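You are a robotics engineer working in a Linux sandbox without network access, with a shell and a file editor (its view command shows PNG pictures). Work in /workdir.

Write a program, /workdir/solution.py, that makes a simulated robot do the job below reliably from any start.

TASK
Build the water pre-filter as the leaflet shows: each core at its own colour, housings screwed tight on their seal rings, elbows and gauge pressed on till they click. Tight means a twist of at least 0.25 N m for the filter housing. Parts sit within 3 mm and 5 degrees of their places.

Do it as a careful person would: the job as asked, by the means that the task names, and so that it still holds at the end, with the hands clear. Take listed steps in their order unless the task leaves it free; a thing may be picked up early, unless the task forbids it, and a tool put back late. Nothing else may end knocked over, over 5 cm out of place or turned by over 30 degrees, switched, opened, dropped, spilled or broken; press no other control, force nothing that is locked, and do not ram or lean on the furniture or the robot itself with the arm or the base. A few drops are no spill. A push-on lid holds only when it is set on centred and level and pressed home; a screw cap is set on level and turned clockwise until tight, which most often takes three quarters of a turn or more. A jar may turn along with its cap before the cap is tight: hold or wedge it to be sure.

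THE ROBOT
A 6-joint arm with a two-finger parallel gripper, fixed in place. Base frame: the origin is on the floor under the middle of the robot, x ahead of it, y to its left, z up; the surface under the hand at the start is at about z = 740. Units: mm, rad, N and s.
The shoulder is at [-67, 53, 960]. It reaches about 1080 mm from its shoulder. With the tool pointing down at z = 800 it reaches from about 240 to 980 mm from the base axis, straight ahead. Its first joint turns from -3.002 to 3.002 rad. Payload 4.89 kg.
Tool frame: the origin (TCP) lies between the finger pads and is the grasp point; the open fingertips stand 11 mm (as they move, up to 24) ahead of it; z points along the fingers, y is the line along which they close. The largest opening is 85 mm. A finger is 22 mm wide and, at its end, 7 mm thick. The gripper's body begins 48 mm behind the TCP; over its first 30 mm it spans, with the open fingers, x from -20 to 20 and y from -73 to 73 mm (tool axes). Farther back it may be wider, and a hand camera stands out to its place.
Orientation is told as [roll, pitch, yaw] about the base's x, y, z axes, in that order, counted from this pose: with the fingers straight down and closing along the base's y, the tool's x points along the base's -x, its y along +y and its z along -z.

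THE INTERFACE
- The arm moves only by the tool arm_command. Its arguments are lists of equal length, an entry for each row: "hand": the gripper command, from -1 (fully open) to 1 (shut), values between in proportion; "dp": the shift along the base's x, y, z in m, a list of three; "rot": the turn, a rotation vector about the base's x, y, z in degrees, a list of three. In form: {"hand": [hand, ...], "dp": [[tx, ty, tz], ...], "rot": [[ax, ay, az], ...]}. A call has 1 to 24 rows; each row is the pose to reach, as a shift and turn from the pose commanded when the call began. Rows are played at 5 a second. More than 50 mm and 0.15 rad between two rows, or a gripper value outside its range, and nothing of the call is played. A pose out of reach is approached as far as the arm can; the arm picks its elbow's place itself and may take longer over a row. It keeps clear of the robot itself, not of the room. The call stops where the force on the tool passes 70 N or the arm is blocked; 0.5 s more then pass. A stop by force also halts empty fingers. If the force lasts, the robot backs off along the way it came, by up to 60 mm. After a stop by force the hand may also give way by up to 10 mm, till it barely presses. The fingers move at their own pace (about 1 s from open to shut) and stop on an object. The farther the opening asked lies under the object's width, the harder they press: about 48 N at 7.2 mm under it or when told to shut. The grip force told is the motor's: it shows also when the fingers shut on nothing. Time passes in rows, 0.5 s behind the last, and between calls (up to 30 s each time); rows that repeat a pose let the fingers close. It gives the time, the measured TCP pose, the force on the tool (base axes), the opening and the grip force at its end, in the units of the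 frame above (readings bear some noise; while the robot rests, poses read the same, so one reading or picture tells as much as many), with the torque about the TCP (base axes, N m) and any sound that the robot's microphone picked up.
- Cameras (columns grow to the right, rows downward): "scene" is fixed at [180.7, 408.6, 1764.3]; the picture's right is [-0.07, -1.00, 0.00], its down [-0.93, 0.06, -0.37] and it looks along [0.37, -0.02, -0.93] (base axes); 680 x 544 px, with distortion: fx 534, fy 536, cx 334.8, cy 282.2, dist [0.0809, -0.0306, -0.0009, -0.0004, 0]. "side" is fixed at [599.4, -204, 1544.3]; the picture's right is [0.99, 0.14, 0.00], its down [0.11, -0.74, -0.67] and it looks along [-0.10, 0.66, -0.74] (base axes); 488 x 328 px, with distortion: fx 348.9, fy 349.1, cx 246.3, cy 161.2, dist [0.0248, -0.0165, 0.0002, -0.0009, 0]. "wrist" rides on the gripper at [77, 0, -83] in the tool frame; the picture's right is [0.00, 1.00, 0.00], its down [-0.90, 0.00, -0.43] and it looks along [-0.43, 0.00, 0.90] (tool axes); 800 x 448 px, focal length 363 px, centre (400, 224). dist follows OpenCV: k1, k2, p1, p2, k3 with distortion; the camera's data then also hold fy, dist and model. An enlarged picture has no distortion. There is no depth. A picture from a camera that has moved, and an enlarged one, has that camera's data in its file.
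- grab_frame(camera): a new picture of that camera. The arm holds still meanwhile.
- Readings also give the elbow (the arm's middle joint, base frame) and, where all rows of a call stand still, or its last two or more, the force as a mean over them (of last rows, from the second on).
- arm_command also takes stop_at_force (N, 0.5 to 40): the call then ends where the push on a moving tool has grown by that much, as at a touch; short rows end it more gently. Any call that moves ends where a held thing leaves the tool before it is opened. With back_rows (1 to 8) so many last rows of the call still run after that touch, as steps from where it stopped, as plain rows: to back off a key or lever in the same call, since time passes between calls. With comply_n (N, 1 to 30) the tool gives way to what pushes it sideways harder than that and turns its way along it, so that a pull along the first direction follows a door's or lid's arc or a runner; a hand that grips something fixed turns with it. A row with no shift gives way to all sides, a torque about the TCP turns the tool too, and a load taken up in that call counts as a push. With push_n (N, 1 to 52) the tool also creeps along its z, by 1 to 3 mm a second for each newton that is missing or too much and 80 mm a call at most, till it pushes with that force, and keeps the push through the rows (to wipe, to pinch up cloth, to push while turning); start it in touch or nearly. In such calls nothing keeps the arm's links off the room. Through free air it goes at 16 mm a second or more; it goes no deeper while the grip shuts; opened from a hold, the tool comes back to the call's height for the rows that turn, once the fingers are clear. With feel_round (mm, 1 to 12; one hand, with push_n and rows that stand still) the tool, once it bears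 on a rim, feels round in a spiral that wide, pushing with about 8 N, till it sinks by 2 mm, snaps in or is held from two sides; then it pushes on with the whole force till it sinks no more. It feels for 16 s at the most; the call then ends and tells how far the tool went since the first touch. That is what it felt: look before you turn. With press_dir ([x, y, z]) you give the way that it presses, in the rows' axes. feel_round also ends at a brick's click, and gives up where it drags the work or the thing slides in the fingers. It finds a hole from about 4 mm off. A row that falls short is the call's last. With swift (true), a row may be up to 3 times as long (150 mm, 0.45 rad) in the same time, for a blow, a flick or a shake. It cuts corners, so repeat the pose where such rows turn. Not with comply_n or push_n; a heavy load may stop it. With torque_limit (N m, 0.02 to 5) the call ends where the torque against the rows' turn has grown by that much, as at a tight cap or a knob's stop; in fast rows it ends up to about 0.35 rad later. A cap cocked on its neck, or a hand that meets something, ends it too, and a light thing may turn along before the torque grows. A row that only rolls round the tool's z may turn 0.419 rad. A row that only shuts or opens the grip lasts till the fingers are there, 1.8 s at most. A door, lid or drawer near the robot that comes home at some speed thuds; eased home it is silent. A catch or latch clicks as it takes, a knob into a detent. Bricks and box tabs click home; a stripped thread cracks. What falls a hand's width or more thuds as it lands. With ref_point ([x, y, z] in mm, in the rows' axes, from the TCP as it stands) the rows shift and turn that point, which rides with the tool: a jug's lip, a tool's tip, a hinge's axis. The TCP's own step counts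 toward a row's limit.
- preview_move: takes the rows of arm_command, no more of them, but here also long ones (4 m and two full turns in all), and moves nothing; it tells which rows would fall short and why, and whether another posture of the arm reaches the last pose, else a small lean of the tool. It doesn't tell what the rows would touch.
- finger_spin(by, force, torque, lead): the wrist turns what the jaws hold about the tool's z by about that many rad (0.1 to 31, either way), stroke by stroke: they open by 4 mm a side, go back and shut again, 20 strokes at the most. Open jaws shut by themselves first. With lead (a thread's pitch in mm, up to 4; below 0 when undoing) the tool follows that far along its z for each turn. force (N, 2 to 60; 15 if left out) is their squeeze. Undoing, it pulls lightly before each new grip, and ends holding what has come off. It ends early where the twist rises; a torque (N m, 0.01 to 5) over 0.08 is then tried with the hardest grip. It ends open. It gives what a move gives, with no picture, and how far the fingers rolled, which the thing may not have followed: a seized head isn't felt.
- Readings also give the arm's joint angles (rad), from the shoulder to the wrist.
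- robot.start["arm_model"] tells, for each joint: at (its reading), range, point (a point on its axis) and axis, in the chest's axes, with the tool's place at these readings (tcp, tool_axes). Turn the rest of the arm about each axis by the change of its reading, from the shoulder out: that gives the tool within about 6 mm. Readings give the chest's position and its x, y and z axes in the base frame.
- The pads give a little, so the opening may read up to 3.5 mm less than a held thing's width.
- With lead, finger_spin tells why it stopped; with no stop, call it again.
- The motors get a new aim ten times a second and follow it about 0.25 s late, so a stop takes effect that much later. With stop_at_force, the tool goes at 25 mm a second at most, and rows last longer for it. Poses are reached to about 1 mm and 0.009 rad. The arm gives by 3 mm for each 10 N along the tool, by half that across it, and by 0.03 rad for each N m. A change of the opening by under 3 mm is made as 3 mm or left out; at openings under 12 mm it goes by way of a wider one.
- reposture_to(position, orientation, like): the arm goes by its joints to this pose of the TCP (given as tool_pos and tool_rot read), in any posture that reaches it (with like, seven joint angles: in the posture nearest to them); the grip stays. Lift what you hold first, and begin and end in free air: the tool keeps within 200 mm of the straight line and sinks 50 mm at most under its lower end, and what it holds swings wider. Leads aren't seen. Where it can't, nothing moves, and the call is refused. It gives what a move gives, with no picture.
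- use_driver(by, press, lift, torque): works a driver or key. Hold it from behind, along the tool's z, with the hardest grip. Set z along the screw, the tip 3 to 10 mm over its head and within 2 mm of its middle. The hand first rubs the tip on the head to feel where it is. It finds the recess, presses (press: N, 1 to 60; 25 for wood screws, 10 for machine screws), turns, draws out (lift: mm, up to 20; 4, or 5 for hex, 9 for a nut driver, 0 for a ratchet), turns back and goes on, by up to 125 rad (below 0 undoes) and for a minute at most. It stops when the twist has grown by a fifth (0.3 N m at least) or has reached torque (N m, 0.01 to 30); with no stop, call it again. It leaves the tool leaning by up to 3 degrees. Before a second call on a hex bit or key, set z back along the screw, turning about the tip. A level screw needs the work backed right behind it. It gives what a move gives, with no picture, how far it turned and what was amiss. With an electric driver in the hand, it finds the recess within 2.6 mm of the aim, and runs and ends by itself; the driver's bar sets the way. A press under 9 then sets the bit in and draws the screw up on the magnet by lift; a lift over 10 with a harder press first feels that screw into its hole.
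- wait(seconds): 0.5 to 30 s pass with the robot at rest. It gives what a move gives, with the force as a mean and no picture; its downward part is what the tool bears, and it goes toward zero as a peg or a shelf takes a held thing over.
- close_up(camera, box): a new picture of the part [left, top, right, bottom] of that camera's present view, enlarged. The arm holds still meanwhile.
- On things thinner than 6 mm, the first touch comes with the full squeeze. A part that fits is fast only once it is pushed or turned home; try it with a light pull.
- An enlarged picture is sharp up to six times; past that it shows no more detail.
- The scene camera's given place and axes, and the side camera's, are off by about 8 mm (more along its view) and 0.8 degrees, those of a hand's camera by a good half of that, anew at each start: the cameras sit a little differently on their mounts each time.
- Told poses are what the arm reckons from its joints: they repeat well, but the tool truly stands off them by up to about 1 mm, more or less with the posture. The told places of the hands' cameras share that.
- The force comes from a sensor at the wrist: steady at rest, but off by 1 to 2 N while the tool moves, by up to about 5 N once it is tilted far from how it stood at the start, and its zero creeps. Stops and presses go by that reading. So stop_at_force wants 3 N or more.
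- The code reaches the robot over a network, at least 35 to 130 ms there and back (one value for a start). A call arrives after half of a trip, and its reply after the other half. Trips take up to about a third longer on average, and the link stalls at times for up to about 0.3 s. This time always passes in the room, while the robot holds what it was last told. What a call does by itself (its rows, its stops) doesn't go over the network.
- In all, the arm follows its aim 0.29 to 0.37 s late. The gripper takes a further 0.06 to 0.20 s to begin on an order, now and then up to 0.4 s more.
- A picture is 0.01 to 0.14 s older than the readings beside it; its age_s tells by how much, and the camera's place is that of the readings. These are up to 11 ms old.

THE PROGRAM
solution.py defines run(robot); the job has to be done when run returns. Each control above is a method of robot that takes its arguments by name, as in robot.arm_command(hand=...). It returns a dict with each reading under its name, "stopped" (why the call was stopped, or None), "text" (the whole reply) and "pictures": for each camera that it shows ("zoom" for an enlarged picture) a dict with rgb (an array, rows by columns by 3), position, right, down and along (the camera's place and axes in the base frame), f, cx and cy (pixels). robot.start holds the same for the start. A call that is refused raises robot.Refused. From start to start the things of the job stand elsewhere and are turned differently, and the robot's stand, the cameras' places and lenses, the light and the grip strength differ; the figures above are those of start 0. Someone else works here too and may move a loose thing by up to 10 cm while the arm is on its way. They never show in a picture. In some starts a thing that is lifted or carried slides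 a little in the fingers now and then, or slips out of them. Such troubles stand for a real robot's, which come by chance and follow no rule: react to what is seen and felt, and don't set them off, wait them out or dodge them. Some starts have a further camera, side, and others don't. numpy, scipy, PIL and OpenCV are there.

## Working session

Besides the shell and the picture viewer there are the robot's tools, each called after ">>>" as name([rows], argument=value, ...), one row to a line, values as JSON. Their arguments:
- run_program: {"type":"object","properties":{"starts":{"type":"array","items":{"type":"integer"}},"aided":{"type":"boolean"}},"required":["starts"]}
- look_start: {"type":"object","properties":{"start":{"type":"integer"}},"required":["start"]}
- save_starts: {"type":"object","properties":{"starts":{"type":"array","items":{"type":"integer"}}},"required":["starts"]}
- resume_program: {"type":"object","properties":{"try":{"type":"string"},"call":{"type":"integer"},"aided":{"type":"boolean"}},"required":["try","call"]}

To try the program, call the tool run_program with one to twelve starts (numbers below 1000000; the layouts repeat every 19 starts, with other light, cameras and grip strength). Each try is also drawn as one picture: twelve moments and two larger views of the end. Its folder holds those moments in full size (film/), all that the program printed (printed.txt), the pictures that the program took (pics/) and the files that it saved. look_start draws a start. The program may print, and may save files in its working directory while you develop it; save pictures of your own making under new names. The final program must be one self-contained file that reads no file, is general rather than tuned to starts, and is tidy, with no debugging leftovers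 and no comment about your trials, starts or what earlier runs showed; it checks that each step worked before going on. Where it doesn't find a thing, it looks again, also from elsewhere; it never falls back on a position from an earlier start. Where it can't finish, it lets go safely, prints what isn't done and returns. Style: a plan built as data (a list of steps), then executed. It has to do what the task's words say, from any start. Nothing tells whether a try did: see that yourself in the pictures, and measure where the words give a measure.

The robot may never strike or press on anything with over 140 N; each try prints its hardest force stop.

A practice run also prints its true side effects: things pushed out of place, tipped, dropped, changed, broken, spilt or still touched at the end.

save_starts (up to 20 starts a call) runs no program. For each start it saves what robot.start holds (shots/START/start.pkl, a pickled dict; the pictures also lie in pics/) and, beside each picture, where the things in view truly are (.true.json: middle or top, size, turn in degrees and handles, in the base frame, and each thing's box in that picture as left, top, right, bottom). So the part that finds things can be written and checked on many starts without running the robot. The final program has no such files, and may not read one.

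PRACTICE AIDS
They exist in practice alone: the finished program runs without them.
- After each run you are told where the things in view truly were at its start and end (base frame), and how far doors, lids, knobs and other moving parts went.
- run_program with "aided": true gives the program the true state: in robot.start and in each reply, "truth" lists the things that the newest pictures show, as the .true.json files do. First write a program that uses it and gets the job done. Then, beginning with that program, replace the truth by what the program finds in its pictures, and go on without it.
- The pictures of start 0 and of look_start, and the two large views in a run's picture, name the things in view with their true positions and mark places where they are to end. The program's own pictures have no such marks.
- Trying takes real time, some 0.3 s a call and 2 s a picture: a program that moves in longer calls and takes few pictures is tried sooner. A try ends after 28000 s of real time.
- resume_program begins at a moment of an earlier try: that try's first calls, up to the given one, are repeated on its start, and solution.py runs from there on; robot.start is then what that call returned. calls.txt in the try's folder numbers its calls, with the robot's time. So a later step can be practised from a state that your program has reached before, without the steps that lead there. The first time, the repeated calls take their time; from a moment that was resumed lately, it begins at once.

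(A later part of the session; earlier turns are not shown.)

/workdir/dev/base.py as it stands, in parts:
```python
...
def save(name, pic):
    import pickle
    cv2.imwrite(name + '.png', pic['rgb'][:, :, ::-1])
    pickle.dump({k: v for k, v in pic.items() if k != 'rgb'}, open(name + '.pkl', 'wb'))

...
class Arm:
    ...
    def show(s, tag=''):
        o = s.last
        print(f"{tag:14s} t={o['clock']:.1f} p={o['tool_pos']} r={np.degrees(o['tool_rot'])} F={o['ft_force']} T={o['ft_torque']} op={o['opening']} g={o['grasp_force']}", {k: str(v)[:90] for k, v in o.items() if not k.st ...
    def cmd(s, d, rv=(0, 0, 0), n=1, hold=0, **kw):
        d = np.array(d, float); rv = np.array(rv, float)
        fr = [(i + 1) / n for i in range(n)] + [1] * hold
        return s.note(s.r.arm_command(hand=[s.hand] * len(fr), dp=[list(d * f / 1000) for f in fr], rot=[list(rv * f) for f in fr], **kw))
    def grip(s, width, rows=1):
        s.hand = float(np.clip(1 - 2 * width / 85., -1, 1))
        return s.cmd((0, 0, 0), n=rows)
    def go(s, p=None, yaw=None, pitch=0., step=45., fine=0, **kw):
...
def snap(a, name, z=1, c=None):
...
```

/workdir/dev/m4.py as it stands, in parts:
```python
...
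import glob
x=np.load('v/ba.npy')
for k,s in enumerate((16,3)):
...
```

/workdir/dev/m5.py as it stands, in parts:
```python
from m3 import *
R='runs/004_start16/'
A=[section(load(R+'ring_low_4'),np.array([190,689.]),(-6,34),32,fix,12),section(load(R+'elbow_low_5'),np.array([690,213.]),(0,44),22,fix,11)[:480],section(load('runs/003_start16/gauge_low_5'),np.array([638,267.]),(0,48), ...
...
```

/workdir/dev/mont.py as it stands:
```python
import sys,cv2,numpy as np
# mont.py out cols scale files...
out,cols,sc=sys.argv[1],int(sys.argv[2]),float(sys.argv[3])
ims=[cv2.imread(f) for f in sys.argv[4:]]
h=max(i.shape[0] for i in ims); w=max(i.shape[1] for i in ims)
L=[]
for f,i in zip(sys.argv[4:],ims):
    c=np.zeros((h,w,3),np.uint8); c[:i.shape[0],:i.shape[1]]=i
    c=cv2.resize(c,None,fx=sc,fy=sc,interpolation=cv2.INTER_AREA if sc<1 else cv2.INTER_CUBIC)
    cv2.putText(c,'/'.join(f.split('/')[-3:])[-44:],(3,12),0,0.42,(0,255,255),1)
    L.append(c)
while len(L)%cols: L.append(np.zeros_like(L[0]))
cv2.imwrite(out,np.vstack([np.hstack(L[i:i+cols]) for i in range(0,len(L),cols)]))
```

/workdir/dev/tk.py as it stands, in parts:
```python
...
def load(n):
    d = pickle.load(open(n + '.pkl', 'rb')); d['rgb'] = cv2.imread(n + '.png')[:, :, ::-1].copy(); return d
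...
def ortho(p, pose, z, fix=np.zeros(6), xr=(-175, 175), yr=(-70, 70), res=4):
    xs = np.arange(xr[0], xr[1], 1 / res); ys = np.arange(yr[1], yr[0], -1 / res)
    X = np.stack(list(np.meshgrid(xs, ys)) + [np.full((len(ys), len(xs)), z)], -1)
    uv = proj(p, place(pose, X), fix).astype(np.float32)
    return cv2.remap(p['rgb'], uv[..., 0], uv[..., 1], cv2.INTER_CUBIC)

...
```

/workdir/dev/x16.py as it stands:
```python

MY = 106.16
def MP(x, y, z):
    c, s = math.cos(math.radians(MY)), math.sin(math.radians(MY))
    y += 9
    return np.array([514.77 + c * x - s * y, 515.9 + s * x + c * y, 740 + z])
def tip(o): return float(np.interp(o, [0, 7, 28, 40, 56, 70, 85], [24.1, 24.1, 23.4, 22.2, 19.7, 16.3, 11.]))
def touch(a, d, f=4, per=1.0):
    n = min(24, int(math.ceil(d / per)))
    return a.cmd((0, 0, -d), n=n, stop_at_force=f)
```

```bash
cd /workdir && d=$(ls -d runs/*|tail -1); echo $d; cut -c1-320 $d/printed.txt
```

```text
runs/009_start16
start          t=178.8 p=[528.8, 434.3, 882.9] r=[  0.4   -0.29 -85.49] F=[0.6, -0.2, 0.0] T=[0.02, 0.11, 0.01] op=70.9 g=0.1 {'taken': '', 'arm_model': "{'at': [-0.21799, 0.13195, 0.0, 1.68843, 1.8202, 1.57097, -0.21799], 'range': [[-2.96706, "}
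back           t=187.3 p=[529.6, 434.6, 878.4] r=[   0.      0.   -169.71] F=[0.4, 0.1, 0.2] T=[-0.02, 0.06, 0.01] op=70.9 g=0.1 {}
grip           t=189.5 p=[529.6, 434.6, 878.6] r=[   0.      0.   -169.71] F=[0.4, -0.3, 2.8] T=[-0.02, 0.12, 0.01] op=57.2 g=47.9 {}
turn           t=191.6 p=[529.7, 434.3, 878.4] r=[  0.     0.11 170.4 ] F=[-0.6, -1.1, 6.6] T=[0.0, 0.14, 0.04] op=57.2 g=47.5 {}
turn           t=193.7 p=[529.6, 433.9, 878.4] r=[  0.     0.11 150.4 ] F=[-0.7, -1.2, 9.4] T=[-0.01, 0.22, 0.05] op=57.2 g=47.5 {}
turn           t=195.8 p=[529.4, 433.7, 878.2] r=[  0.     0.11 130.29] F=[-1.4, -0.9, 9.0] T=[-0.08, 0.12, 0.06] op=57.2 g=47.5 {}
turn           t=198.0 p=[529.2, 433.6, 878.1] r=[  0.     0.11 110.29] F=[-3.5, -3.1, 7.4] T=[-0.02, 0.08, 0.04] op=57.2 g=47.5 {}
turn           t=200.1 p=[528.6, 433.8, 877.8] r=[ 0.    0.11 90.3 ] F=[-3.8, -2.9, 8.2] T=[-0.17, 0.28, 0.02] op=57.2 g=47.6 {}
turn           t=202.2 p=[528.3, 433.9, 877.7] r=[ 0.    0.11 70.36] F=[-4.3, -2.8, 8.1] T=[-0.11, 0.05, 0.05] op=57.2 g=47.4 {}
turn           t=204.4 p=[528.1, 434.1, 877.5] r=[ 0.    0.23 50.19] F=[-1.2, -3.0, 5.7] T=[0.01, 0.15, -0.05] op=57.2 g=47.8 {}
turn           t=206.5 p=[528.2, 434.1, 877.3] r=[-0.11  0.29 30.31] F=[-3.3, -3.3, 6.9] T=[0.6, 0.3, 0.03] op=57.2 g=48.2 {}
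turn           t=208.7 p=[528.2, 434.3, 877.1] r=[-0.11  0.4  10.31] F=[-4.5, -1.3, 10.1] T=[0.19, 0.36, 0.0] op=57.2 g=47.8 {}
turn           t=210.8 p=[528.3, 434.6, 877.0] r=[-0.11  0.52 -9.63] F=[-5.0, -1.2, 9.3] T=[0.04, 0.0, 0.06] op=57.2 g=47.3 {}
turn           t=212.9 p=[528.6, 434.8, 876.7] r=[ -0.11   0.52 -29.68] F=[-5.4, -0.7, 8.2] T=[0.15, -0.18, 0.05] op=57.2 g=47.8 {}
turn           t=215.1 p=[528.7, 435.0, 876.5] r=[  0.     0.4  -49.68] F=[-1.7, 1.3, 7.3] T=[0.27, 0.11, 0.05] op=57.2 g=47.1 {}
turn           t=217.2 p=[528.9, 435.1, 876.4] r=[  0.     0.4  -69.79] F=[-2.6, 1.2, 10.2] T=[-0.23, 0.39, 0.04] op=57.2 g=47.8 {}
turn           t=219.3 p=[529.1, 435.1, 876.2] r=[  0.     0.52 -89.38] F=[-1.7, 1.7, 5.8] T=[0.08, -0.05, 0.04] op=57.2 g=47.5 {}
[('manifold', [516.0, 516.0, 774.0], 106.0, [740.0, 808.0]), ('ter core', [529.0, 434.0, 830.0], -74.0, [788.0, 873.0]), ('eal ring', [529.0, 435.0, 776.0], 17.0, [774.0, 779.0]), (' housing', [529.0, 435.0, 830.0], 90.0, [780.0, 881.0])]
open           t=221.0 p=[529.1, 435.1, 876.2] r=[  0.     0.52 -89.5 ] F=[0.3, -0.1, -0.2] T=[-0.01, 0.07, 0.0] op=68.0 g=0.0 {}
back           t=229.6 p=[528.5, 434.3, 876.3] r=[   0.     -0.29 -169.77] F=[0.5, 0.0, -0.3] T=[0.01, 0.09, 0.01] op=68.0 g=0.1 {}
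grip           t=231.8 p=[529.1, 434.4, 875.8] r=[  -0.11   -0.23 -169.77] F=[2.6, 2.1, 0.2] T=[0.03, 0.11, 0.0] op=56.5 g=37.1 {}
turn           t=233.9 p=[529.1, 434.4, 875.7] r=[ -0.11  -0.11 170.51] F=[-1.3, -0.5, 8.3] T=[0.02, 0.05, 0.04] op=56.5 g=37.4 {}
turn           t=236.0 p=[529.0, 434.3, 875.5] r=[ -0.11  -0.11 150.4 ] F=[-1.2, -0.8, 10.0] T=[-0.11, 0.44, 0.05] op=56.5 g=37.5 {}
turn           t=238.2 p=[529.0, 434.2, 875.3] r=[ -0.11  -0.11 130.23] F=[-1.4, -0.6, 10.6] T=[-0.23, 0.57, 0.03] op=56.5 g=37.4 {}
turn           t=239.8 p=[528.9, 433.8, 875.4] r=[ -0.23  -0.11 114.99] F=[1.1, -0.7, 0.6] T=[0.07, 0.08, -0.48] op=56.5 g=37.6 {'stopped': 'stopped in row 6: the torque grew by the amount asked; the commanded pose is now the measu'}
[('manifold', [516.0, 516.0, 774.0], 106.0, [740.0, 808.0]), ('ter core', [529.0, 434.0, 830.0], -74.0, [788.0, 873.0]), ('eal ring', [529.0, 435.0, 776.0], 17.0, [774.0, 779.0]), (' housing', [529.0, 435.0, 829.0], 15.0, [779.0, 880.0])]
more           t=241.5 p=[528.2, 433.6, 875.3] r=[ -0.11   0.   115.11] F=[-3.7, -2.8, 2.0] T=[-0.07, 0.22, 0.48] op=56.2 g=36.9 {}
more           t=243.0 p=[528.1, 433.6, 875.3] r=[ -0.11   0.11 114.76] F=[-1.5, -2.9, 0.4] T=[-0.13, 0.55, 1.32] op=56.2 g=36.8 {}
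[('manifold', [516.0, 516.0, 774.0], 106.0, [740.0, 808.0]), ('ter core', [528.0, 434.0, 831.0], -74.0, [788.0, 873.0]), ('eal ring', [528.0, 435.0, 776.0], 16.0, [774.0, 779.0]), (' housing', [528.0, 434.0, 829.0], 14.0, [779.0, 880.0])]
open           t=244.2 p=[528.8, 434.3, 875.5] r=[ -0.11   0.11 112.19] F=[0.1, -0.7, -0.3] T=[0.1, 0.01, 0.01] op=68.4 g=0.0 {}
[('manifold', [516.0, 516.0, 774.0], 106.0, [740.0, 808.0]), ('ter core', [528.0, 434.0, 830.0], -74.0, [788.0, 873.0]), ('eal ring', [528.0, 435.0, 776.0], 16.0, [774.0, 779.0]), (' housing', [528.0, 434.0, 829.0], 14.0, [779.0, 880.0])]
```

```bash
cd /workdir && tail -1 runs/009_start16/calls.txt; cat > dev/m6.py <<'EOF'
from tk import *
x=np.load('v/ba.npy'); fix=x[7:13]
L=[]
for n,z in [('elbow_top_5',29),('elbow_top2_5',29),('elbow_top_5',38),('elbow_top2_5',38)]:
    p=load('runs/004_start16/'+n)
    im=ortho(p,(690,213,-44),z,fix,(-20,20),(-22,26),11)[:,:,::-1].copy()
    for y in range(-20,26,2):
        for xx in range(-20,20,5): cv2.circle(im,((xx+20)*11,(26-y)*11),1,(0,0,255) if y%10==0 else (0,255,0))
        cv2.putText(im,str(y),(0,(26-y)*11+4),0,.35,(0,255,255))
    L.append(im)
cv2.imwrite('v/a.png',np.hstack(L))
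EOF
python3 dev/m6.py
cat dev/base.py dev/x16.py > solution.py; cat >> solution.py <<'EOF'

def tr(robot, n=None):
    o = robot.grab_frame(camera='wrist'); print([(t['name'][-8:], t['centre'], t['yaw'], t['tilt'], t['foot_top_z']) for t in o['truth'] if 'elbow' in t['name'] or 'gauge' in t['name'] or 'manif' in t['name']])
    if n: save(n, o['pictures']['wrist'])
    return o
def ey(yaw): return np.array([-math.sin(math.radians(yaw)), math.cos(math.radians(yaw)), 0])
def run(robot):
    a = Arm(robot, hand=1 - 136 / 85)
    Z = lambda n: snap(a, n, 1.5, (400, 300))
    E = np.array([690.5, 213.5, 0])
    a.grip(45)
    a.go(E + [0, 0, 940], -44)
    a.go(E + [0, 0, 778 - 16 + tip(29)], -44); a.show('at'); Z('e_0')
    a.grip(15); a.show('grip'); Z('e_1')
    a.go(E + [0, 0, 900], -44); Z('e_2'); tr(robot)
    N = MP(-143, 0, 0) + [0.5, -0.7, -740] + 4.5 * ey(106)
    z0 = 740 + 34 - 16 + tip(29)
    a.go(N + [0, 0, 920], 106)
    a.go(N + [0, 0, z0 + 45], 106, step=20); a.show('over'); Z('e_3')
    for i in range(3):
        o = touch(a, 8, 4, .4); a.show('down'); print('bottom', a.p[2] - z0)
        if o['stopped']: break
    for i in range(12):
        o = a.cmd((0, 0, -1.5), n=3, hold=1); a.show('press'); print('bottom', a.p[2] - z0)
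        if o['ft_force'][2] > 45 or 'click' in o['text']: break
    print(o['text']); tr(robot, 'e_4')
    for i in range(12):
        o = a.cmd((0, 0, max(1.5, o['ft_force'][2] * .3)), n=3, hold=1); a.show('pull'); print('bottom', a.p[2] - z0)
        if o['ft_force'][2] < -3: break
    a.grip(40); a.go(N + [0, 0, 940], 106); tr(robot, 'e_5')
    G = np.array([638.5, 267.5, 0])
    a.grip(55)
    a.go(G + [0, 0, 940], -44)
    a.go(G + [0, 0, 780 - 17 + tip(38)], -44); a.show('at'); Z('g_0')
    a.grip(25); a.show('grip'); Z('g_1')
    a.go(G + [0, 0, 900], -44); Z('g_2'); tr(robot)
    N = MP(-138, -46, 0) + [0.5, -0.7, -740]
    z0 = 740 + 36 - 17 + tip(38)
    a.go(N + [0, 0, 920], 146)
    a.go(N + [0, 0, z0 + 45], 146, step=20); a.show('over'); Z('g_3')
    for i in range(3):
        o = touch(a, 8, 4, .4); a.show('down'); print('bottom', a.p[2] - z0)
        if o['stopped']: break
    for i in range(1):
        o = a.cmd((0, 0, 0), n=20, push_n=46); a.show('press'); print('bottom', a.p[2] - z0)
    print(o['text']); tr(robot, 'g_4')
    for i in range(12):
        o = a.cmd((0, 0, max(1.5, o['ft_force'][2] * .3)), n=3, hold=1); a.show('pull'); print('bottom', a.p[2] - z0)
        if o['ft_force'][2] < -3: break
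    a.grip(48); a.go(N + [0, 0, 940], 146); tr(robot, 'g_5')
    B = np.array([528.8, 434.3, 0])
    a.grip(68); a.go(B + [0, 0, 940], 100); a.go(B + [0, 0, 872], 100); a.grip(40)
    for i in range(14):
        o = a.cmd((0, 0, 0), (0, 0, -1), n=2, hold=2); a.show('more')
    tr(robot)
    a.grip(68); a.go(B + [0, 0, 940])
EOF
```

```text
115 245.5 s grab_frame
```

View /workdir/v/a.png

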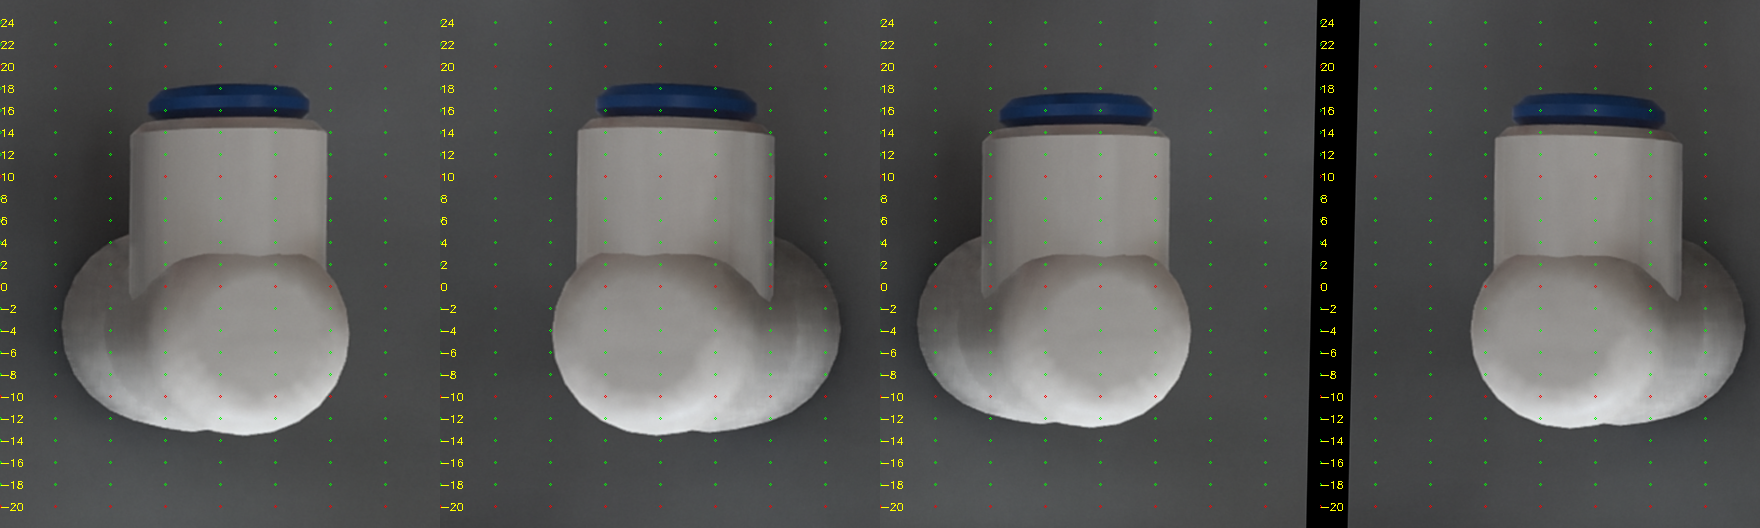

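>>> resume_program(try="009_start16", call=115, aided=true)

```text
start 16: the program ran to its end; ended at 374 s after 85 calls; force stops 0; side effects: none; picture: runs/010_start16/film.png
truly, at the start (base frame, mm): filter manifold middle [516.0, 517.0, 774.0], turned 106.0 degrees; seal ring middle [137.0, 742.0, 754.0], turned -45.0 degrees; white filter core middle [222.0, 827.0, 786.0], turned -45.0 degrees; seal ring middle [190.0, 689.0, 754.0], turned -45.0 degrees; orange filter core middle [275.0, 774.0, 786.0], turned -45.0 degrees; seal ring middle [243.0, 636.0, 754.0], turned -45.0 degrees; black filter core middle [328.0, 721.0, 786.0], turned -45.0 degrees; filter housing middle [685.0, 337.0, 794.0], turned -44.0 degrees; filter housing middle [791.0, 338.0, 794.0], turned -44.0 degrees; filter housing middle [792.0, 232.0, 794.0], turned -44.0 degrees; elbow fitting middle [690.0, 213.0, 761.0], turned -44.0 degrees; elbow fitting middle [733.0, 171.0, 761.0], turned -44.0 degrees; pressure gauge middle [638.0, 267.0, 762.0], turned -44.0 degrees; filter housing tray middle [756.0, 302.0, 748.0], turned -44.0 degrees
truly, at the end (base frame, mm): filter manifold middle [516.0, 516.0, 774.0], turned 106.0 degrees; seal ring middle [137.0, 742.0, 754.0], turned -45.0 degrees; white filter core middle [528.0, 434.0, 830.0], turned -74.0 degrees; seal ring middle [191.0, 690.0, 754.0], turned -45.0 degrees; orange filter core middle [275.0, 774.0, 786.0], turned -45.0 degrees; seal ring middle [528.0, 435.0, 776.0], turned 15.0 degrees; black filter core middle [328.0, 721.0, 786.0], turned -45.0 degrees; filter housing middle [528.0, 434.0, 829.0], turned 12.0 degrees; filter housing middle [791.0, 338.0, 794.0], turned -44.0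 degrees; filter housing middle [793.0, 232.0, 794.0], turned -44.0 degrees; elbow fitting middle [530.0, 290.0, 750.0], turned 93.0 degrees; elbow fitting middle [733.0, 171.0, 761.0], turned -44.0 degrees; pressure gauge middle [588.0, 393.0, 786.0], turned 123.0 degrees; filter housing tray middle [757.0, 302.0, 748.0], turned -44.0 degrees; pre-filter leaflet middle [663.0, 746.0, 873.0], turned -46.0 degrees
 -0.17 100.1 ] F=[-2.4, -2.9, 0.6] T=[0.08, 0.46, 0.53] op=56.9 g=49.0 {}
more           t=353.0 p=[528.2, 433.7, 872.7] r=[ 0.29 -0.17 99.69] F=[-2.1, -3.0, 0.1] T=[0.12, -0.07, 0.87] op=56.9 g=48.2 {}
more           t=354.6 p=[528.2, 433.4, 872.7] r=[ 0.29 -0.23 98.78] F=[-1.8, -3.9, 0.1] T=[0.02, 0.18, 0.92] op=56.9 g=48.6 {}
more           t=356.1 p=[528.3, 433.2, 872.9] r=[ 0.34 -0.06 97.8 ] F=[-3.9, -4.8, 1.2] T=[0.01, 0.0, 0.91] op=56.9 g=48.9 {}
more           t=357.6 p=[528.3, 432.8, 872.9] r=[ 0.4  -0.11 96.72] F=[-4.0, -5.2, 1.3] T=[0.05, 0.01, 0.87] op=56.9 g=48.6 {}
more           t=359.1 p=[528.2, 433.1, 872.9] r=[ 0.17 -0.11 95.63] F=[-3.7, -5.5, 1.6] T=[-0.09, -0.04, 0.76] op=56.9 g=48.9 {}
more           t=360.7 p=[528.2, 432.5, 872.7] r=[ 0.29  0.   94.19] F=[-3.8, -4.9, 1.5] T=[-0.03, 0.12, 0.76] op=56.5 g=48.7 {}
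more           t=362.2 p=[528.1, 432.8, 872.7] r=[ 0.17  0.   93.33] F=[-1.9, -6.1, -0.3] T=[0.16, -0.28, 0.62] op=56.5 g=48.6 {}
more           t=363.8 p=[528.1, 433.3, 872.7] r=[ 0.11  0.11 92.07] F=[-1.3, -2.7, 0.0] T=[0.09, 0.25, 0.47] op=56.2 g=49.0 {}
more           t=365.3 p=[528.1, 433.7, 872.7] r=[ 0.23  0.06 90.99] F=[-5.8, -3.8, 4.6] T=[0.05, -0.07, 0.54] op=56.2 g=49.0 {}
more           t=366.8 p=[528.0, 434.1, 872.7] r=[ 0.11  0.11 89.84] F=[-1.8, -2.2, 2.3] T=[-0.06, 0.49, 0.5] op=55.4 g=48.4 {}
more           t=368.4 p=[528.0, 434.3, 872.8] r=[ 0.11  0.11 89.44] F=[-0.5, -2.2, 1.2] T=[-0.18, 0.59, 0.53] op=55.4 g=48.7 {}
more           t=369.9 p=[528.0, 434.2, 872.8] r=[ 0.17  0.   89.09] F=[-6.1, -1.4, 3.4] T=[-0.09, -0.1, 1.04] op=55.4 g=48.3 {}
more           t=371.4 p=[528.0, 434.0, 872.8] r=[ 0.17  0.   88.29] F=[-4.3, -2.2, 1.6] T=[0.18, -0.16, 1.36] op=55.4 g=49.0 {}
[('manifold', [516.0, 516.0, 774.0], 106.0, 0, [740.0, 808.0]), (' fitting', [530.0, 290.0, 750.0], 93.0, 92, [738.0, 761.0]), (' fitting', [733.0, 171.0, 761.0], -44.0, 0, [744.0, 778.0]), ('re gauge', [588.0, 393.0, 786.0], 123.0, 0, [768.0, 804.0])]
SHORT [528.8 434.3 940. ] 88.17820467063369 clock: 374.4
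tool_pos: [529.7, 434.4, 939.4]
tool_rot: [-0.003, -0.007, 1.503]
ft_force: [0.3, -0.4, -0.6]
ft_torque: [0.05, 0.05, -0.03]
opening: 68.4
grasp_force: 0.1
joint angles: [0.534, 0.412, 0.0, 1.604, 2.021, 1.567, -0.969]
elbow: [203.1, 93.0, 1350.1]
joints allow a turn about the tool's z of: [4.014, -2.094]
chest position: [0.0, -0.0, 959.8]
chest axes: [[1.0, 0.0, 0.0], [0.0, 1.0, 0.0], [0.0, 0.0, 1.0]]
stops so far: 1, the hardest at 70 N
```

```bash
cd /workdir && d=$(ls -d runs/*|tail -1); echo $d; cut -c1-260 $d/printed.txt | grep -v -E "^(tool_|ft_|opening|grasp|joint|elbow|chest|clock)"; cd $d;  python3 ../../dev/mont.py ../../v/b.png 3 0.75 e_*.png g_*.png
```

```text
runs/010_start16
at             t=253.1 p=[690.7, 213.1, 785.6] r=[  0.     0.11 -43.89] F=[0.0, -0.2, 0.0] T=[0.02, 0.02, 0.0] op=45.4 g=0.1 {}
grip           t=254.7 p=[690.8, 213.1, 785.2] r=[  0.     0.11 -43.89] F=[0.3, 0.0, 0.3] T=[0.0, 0.05, 0.0] op=28.1 g=49.0 {}
[('manifold', [516.0, 516.0, 774.0], 106.0, 0, [740.0, 808.0]), (' fitting', [690.0, 214.0, 876.0], -44.0, 0, [859.0, 894.0]), (' fitting', [733.0, 171.0, 761.0], -44.0, 0, [744.0, 778.0]), ('re gauge', [638.0, 267.0, 762.0], -44.0, 0, [744.0, 780.0])]
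over           t=262.7 p=[542.4, 373.9, 826.7] r=[ -0.11   0.23 106.  ] F=[0.5, 0.0, 0.0] T=[-0.01, 0.05, 0.0] op=28.1 g=48.9 {}
down           t=267.4 p=[542.3, 374.2, 820.9] r=[ -0.11   0.23 106.  ] F=[0.5, -0.4, 0.6] T=[0.07, 0.05, 0.01] op=28.1 g=49.4 {'stopped': 'stopped in row 20: the force on the tool changed by as much as was asked; the commanded po'}
bottom 39.60000000000002
press          t=268.9 p=[542.3, 374.2, 820.9] r=[ -0.11   0.23 106.  ] F=[0.0, -0.5, 2.7] T=[0.04, 0.06, 0.01] op=28.1 g=49.2 {}
bottom 39.60000000000002
press          t=270.5 p=[542.3, 374.2, 820.9] r=[ -0.11   0.23 106.  ] F=[-1.2, -1.0, 7.5] T=[0.01, 0.09, 0.01] op=28.1 g=49.0 {}
bottom 39.60000000000002
press          t=272.0 p=[542.3, 374.2, 820.9] r=[ -0.11   0.23 106.  ] F=[-1.6, -1.4, 9.8] T=[0.02, 0.12, 0.01] op=28.1 g=49.1 {}
bottom 39.60000000000002
press          t=273.5 p=[542.3, 374.2, 820.9] r=[ -0.11   0.29 106.  ] F=[-2.7, -1.9, 14.3] T=[-0.01, 0.17, 0.01] op=28.1 g=48.8 {}
bottom 39.60000000000002
press          t=275.1 p=[542.4, 374.2, 820.9] r=[ -0.11   0.29 106.  ] F=[-3.3, -2.0, 16.6] T=[-0.04, 0.17, 0.0] op=28.1 g=48.7 {}
bottom 39.60000000000002
press          t=276.6 p=[542.4, 374.3, 820.9] r=[ -0.11   0.29 106.  ] F=[-4.4, -2.6, 21.1] T=[-0.07, 0.23, 0.01] op=28.1 g=48.5 {}
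bottom 39.60000000000002
press          t=278.1 p=[542.4, 374.3, 820.9] r=[ -0.11   0.29 106.  ] F=[-5.0, -2.9, 23.4] T=[-0.07, 0.22, 0.0] op=28.1 g=48.9 {}
bottom 39.60000000000002
press          t=279.6 p=[542.5, 374.3, 820.9] r=[ -0.11   0.29 106.  ] F=[-6.0, -3.4, 28.0] T=[-0.1, 0.28, 0.0] op=28.1 g=49.1 {}
bottom 39.60000000000002
press          t=281.2 p=[542.6, 374.4, 820.8] r=[ -0.11   0.29 106.  ] F=[-6.8, -3.6, 30.2] T=[-0.13, 0.27, 0.0] op=28.1 g=49.0 {}
bottom 39.5
press          t=282.7 p=[542.5, 374.3, 820.8] r=[ -0.29   0.17 106.  ] F=[-5.6, -2.4, 34.3] T=[-0.1, 0.22, -0.01] op=28.1 g=48.1 {}
bottom 39.5
press          t=284.2 p=[542.7, 374.4, 820.8] r=[ -0.11   0.29 106.  ] F=[-8.0, -4.0, 36.8] T=[-0.19, 0.3, -0.01] op=28.1 g=48.9 {}
bottom 39.5
press          t=285.8 p=[542.6, 374.3, 820.8] r=[ -0.29   0.29 106.  ] F=[-6.6, -3.0, 40.9] T=[-0.12, 0.3, 0.0] op=28.1 g=48.8 {}
bottom 39.5
stops so far: 1, the hardest at 70 N
[('manifold', [516.0, 516.0, 774.0], 106.0, 0, [740.0, 808.0]), (' fitting', [544.0, 371.0, 799.0], 105.0, 0, [782.0, 816.0]), (' fitting', [733.0, 171.0, 761.0], -44.0, 0, [744.0, 778.0]), ('re gauge', [638.0, 267.0, 762.0], -44.0, 0, [744.0, 780.0])]
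pull           t=287.4 p=[542.7, 374.3, 820.8] r=[ -0.29   0.17 106.  ] F=[-0.5, -0.1, 13.5] T=[0.05, 0.04, 0.0] op=28.1 g=48.6 {}
bottom 39.5
pull           t=288.9 p=[542.5, 374.1, 820.8] r=[ -0.29   0.11 106.  ] F=[1.4, 0.8, 4.7] T=[0.07, -0.01, 0.01] op=28.1 g=48.4 {}
bottom 39.5
pull           t=290.5 p=[542.5, 374.2, 820.8] r=[ -0.11   0.17 106.  ] F=[0.2, -0.4, 0.4] T=[0.06, 0.02, 0.0] op=28.1 g=48.7 {}
bottom 39.5
pull           t=292.0 p=[542.5, 374.3, 821.7] r=[ -0.11   0.17 106.  ] F=[0.4, -0.4, -0.3] T=[0.06, 0.05, 0.0] op=28.1 g=48.5 {}
bottom 40.40000000000009
pull           t=293.5 p=[542.6, 374.1, 823.9] r=[ -0.11   0.17 106.  ] F=[0.3, -0.5, -0.6] T=[0.07, 0.05, 0.02] op=28.1 g=49.0 {}
bottom 42.60000000000002
pull           t=295.1 p=[542.6, 374.0, 824.8] r=[ -0.11   0.17 106.  ] F=[0.2, -0.2, -0.7] T=[0.04, 0.03, 0.0] op=28.1 g=48.8 {}
bottom 43.5
pull           t=296.6 p=[542.5, 374.4, 826.4] r=[ -0.11   0.17 106.  ] F=[0.5, -0.4, -0.5] T=[0.06, 0.1, -0.02] op=28.1 g=48.9 {}
bottom 45.10000000000002
pull           t=298.1 p=[542.5, 374.3, 828.1] r=[ -0.11   0.17 106.  ] F=[0.6, -0.1, -0.5] T=[0.02, 0.1, -0.02] op=28.1 g=48.8 {}
bottom 46.80000000000007
pull           t=299.7 p=[542.2, 374.2, 829.7] r=[ -0.11   0.17 106.  ] F=[0.3, -0.3, -0.7] T=[0.05, 0.05, -0.04] op=28.1 g=49.0 {}
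bottom 48.40000000000009
pull           t=301.2 p=[542.5, 374.1, 830.9] r=[ -0.11   0.17 106.  ] F=[0.1, -0.2, -0.8] T=[0.02, 0.03, -0.03] op=28.1 g=48.8 {}
bottom 49.60000000000002
pull           t=302.7 p=[542.5, 374.1, 832.6] r=[ -0.11   0.17 106.  ] F=[0.2, -0.5, -0.9] T=[0.08, 0.03, -0.03] op=28.1 g=48.7 {}
bottom 51.30000000000007
pull           t=304.2 p=[542.4, 374.4, 834.4] r=[ -0.11   0.17 106.  ] F=[0.7, -0.5, -0.8] T=[0.07, 0.13, -0.02] op=28.1 g=48.7 {}
bottom 53.10000000000002
[('manifold', [516.0, 516.0, 774.0], 106.0, 0, [740.0, 808.0]), (' fitting', [530.0, 290.0, 750.0], 93.0, 92, [738.0, 761.0]), (' fitting', [733.0, 171.0, 761.0], -44.0, 0, [744.0, 778.0]), ('re gauge', [638.0, 267.0, 762.0], -44.0, 0, [744.0, 780.0])]
at             t=314.4 p=[639.1, 267.4, 785.2] r=[  0.     0.   -43.72] F=[0.5, -0.2, 0.2] T=[0.03, 0.08, 0.02] op=55.4 g=0.0 {}
grip           t=316.1 p=[639.1, 267.4, 785.4] r=[  0.11  -0.11 -43.72] F=[0.5, -0.4, 0.2] T=[0.05, 0.1, 0.02] op=38.2 g=48.7 {}
[('manifold', [516.0, 516.0, 774.0], 106.0, 0, [740.0, 808.0]), (' fitting', [530.0, 290.0, 750.0], 93.0, 92, [738.0, 761.0]), (' fitting', [733.0, 171.0, 761.0], -44.0, 0, [744.0, 778.0]), ('re gauge', [637.0, 268.0, 877.0], -51.0, 0, [859.0, 895.0])]
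over           t=325.9 p=[588.9, 392.8, 826.3] r=[  0.11   0.   145.93] F=[0.5, -0.3, -0.2] T=[0.03, 0.05, 0.0] op=37.4 g=48.8 {}
down           t=329.5 p=[588.9, 393.0, 823.3] r=[  0.11   0.   145.93] F=[0.9, -0.3, 0.6] T=[0.07, 0.09, 0.0] op=37.4 g=48.4 {'stopped': 'stopped in row 14: the force on the tool changed by as much as was asked; the commanded po'}
bottom 41.89999999999998
press          t=334.2 p=[588.9, 392.8, 796.7] r=[ -0.11   0.   145.88] F=[-11.8, -6.3, 45.9] T=[-0.13, 0.19, -0.01] op=34.9 g=47.9 {'heard': 'snap'}
bottom 15.300000000000068
mean force: [-7.06, -5.09, 34.2]
heard: snap
stops so far: 1, the hardest at 70 N
[('manifold', [516.0, 516.0, 774.0], 106.0, 0, [740.0, 808.0]), (' fitting', [530.0, 290.0, 750.0], 93.0, 92, [738.0, 761.0]), (' fitting', [733.0, 171.0, 761.0], -44.0, 0, [744.0, 778.0]), ('re gauge', [588.0, 393.0, 786.0], 123.0, 0, [768.0, 804.0])]
pull           t=335.9 p=[588.9, 392.8, 796.7] r=[ -0.11   0.   145.88] F=[-6.2, -3.2, 17.3] T=[-0.03, -0.09, -0.01] op=34.9 g=47.8 {}
bottom 15.300000000000068
pull           t=337.4 p=[588.9, 392.8, 796.7] r=[ -0.11  -0.11 145.88] F=[-3.3, -1.9, 6.3] T=[0.05, -0.29, -0.03] op=34.9 g=47.7 {}
bottom 15.300000000000068
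pull           t=339.0 p=[588.9, 392.8, 796.7] r=[ -0.11  -0.11 145.88] F=[-2.4, -1.4, 2.0] T=[0.08, -0.24, 0.0] op=34.9 g=47.7 {}
bottom 15.300000000000068
pull           t=340.5 p=[588.8, 392.8, 796.7] r=[ -0.11  -0.11 145.88] F=[1.3, 0.0, -6.7] T=[0.06, -0.01, 0.0] op=34.9 g=48.0 {}
bottom 15.300000000000068
[('manifold', [516.0, 516.0, 774.0], 106.0, 0, [740.0, 808.0]), (' fitting', [530.0, 290.0, 750.0], 93.0, 92, [738.0, 761.0]), (' fitting', [733.0, 171.0, 761.0], -44.0, 0, [744.0, 778.0]), ('re gauge', [588.0, 393.0, 786.0], 123.0, 0, [768.0, 804.0])]
more           t=351.5 p=[528.1, 433.8, 872.7] r=[  0.29  -0.17 100.1 ] F=[-2.4, -2.9, 0.6] T=[0.08, 0.46, 0.53] op=56.9 g=49.0 {}
more           t=353.0 p=[528.2, 433.7, 872.7] r=[ 0.29 -0.17 99.69] F=[-2.1, -3.0, 0.1] T=[0.12, -0.07, 0.87] op=56.9 g=48.2 {}
more           t=354.6 p=[528.2, 433.4, 872.7] r=[ 0.29 -0.23 98.78] F=[-1.8, -3.9, 0.1] T=[0.02, 0.18, 0.92] op=56.9 g=48.6 {}
more           t=356.1 p=[528.3, 433.2, 872.9] r=[ 0.34 -0.06 97.8 ] F=[-3.9, -4.8, 1.2] T=[0.01, 0.0, 0.91] op=56.9 g=48.9 {}
more           t=357.6 p=[528.3, 432.8, 872.9] r=[ 0.4  -0.11 96.72] F=[-4.0, -5.2, 1.3] T=[0.05, 0.01, 0.87] op=56.9 g=48.6 {}
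more           t=359.1 p=[528.2, 433.1, 872.9] r=[ 0.17 -0.11 95.63] F=[-3.7, -5.5, 1.6] T=[-0.09, -0.04, 0.76] op=56.9 g=48.9 {}
more           t=360.7 p=[528.2, 432.5, 872.7] r=[ 0.29  0.   94.19] F=[-3.8, -4.9, 1.5] T=[-0.03, 0.12, 0.76] op=56.5 g=48.7 {}
more           t=362.2 p=[528.1, 432.8, 872.7] r=[ 0.17  0.   93.33] F=[-1.9, -6.1, -0.3] T=[0.16, -0.28, 0.62] op=56.5 g=48.6 {}
more           t=363.8 p=[528.1, 433.3, 872.7] r=[ 0.11  0.11 92.07] F=[-1.3, -2.7, 0.0] T=[0.09, 0.25, 0.47] op=56.2 g=49.0 {}
more           t=365.3 p=[528.1, 433.7, 872.7] r=[ 0.23  0.06 90.99] F=[-5.8, -3.8, 4.6] T=[0.05, -0.07, 0.54] op=56.2 g=49.0 {}
more           t=366.8 p=[528.0, 434.1, 872.7] r=[ 0.11  0.11 89.84] F=[-1.8, -2.2, 2.3] T=[-0.06, 0.49, 0.5] op=55.4 g=48.4 {}
more           t=368.4 p=[528.0, 434.3, 872.8] r=[ 0.11  0.11 89.44] F=[-0.5, -2.2, 1.2] T=[-0.18, 0.59, 0.53] op=55.4 g=48.7 {}
more           t=369.9 p=[528.0, 434.2, 872.8] r=[ 0.17  0.   89.09] F=[-6.1, -1.4, 3.4] T=[-0.09, -0.1, 1.04] op=55.4 g=48.3 {}
more           t=371.4 p=[528.0, 434.0, 872.8] r=[ 0.17  0.   88.29] F=[-4.3, -2.2, 1.6] T=[0.18, -0.16, 1.36] op=55.4 g=49.0 {}
[('manifold', [516.0, 516.0, 774.0], 106.0, 0, [740.0, 808.0]), (' fitting', [530.0, 290.0, 750.0], 93.0, 92, [738.0, 761.0]), (' fitting', [733.0, 171.0, 761.0], -44.0, 0, [744.0, 778.0]), ('re gauge', [588.0, 393.0, 786.0], 123.0, 0, [768.0, 804.0])]
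SHORT [528.8 434.3 940. ] 88.17820467063369 clock: 374.4
stops so far: 1, the hardest at 70 N
```

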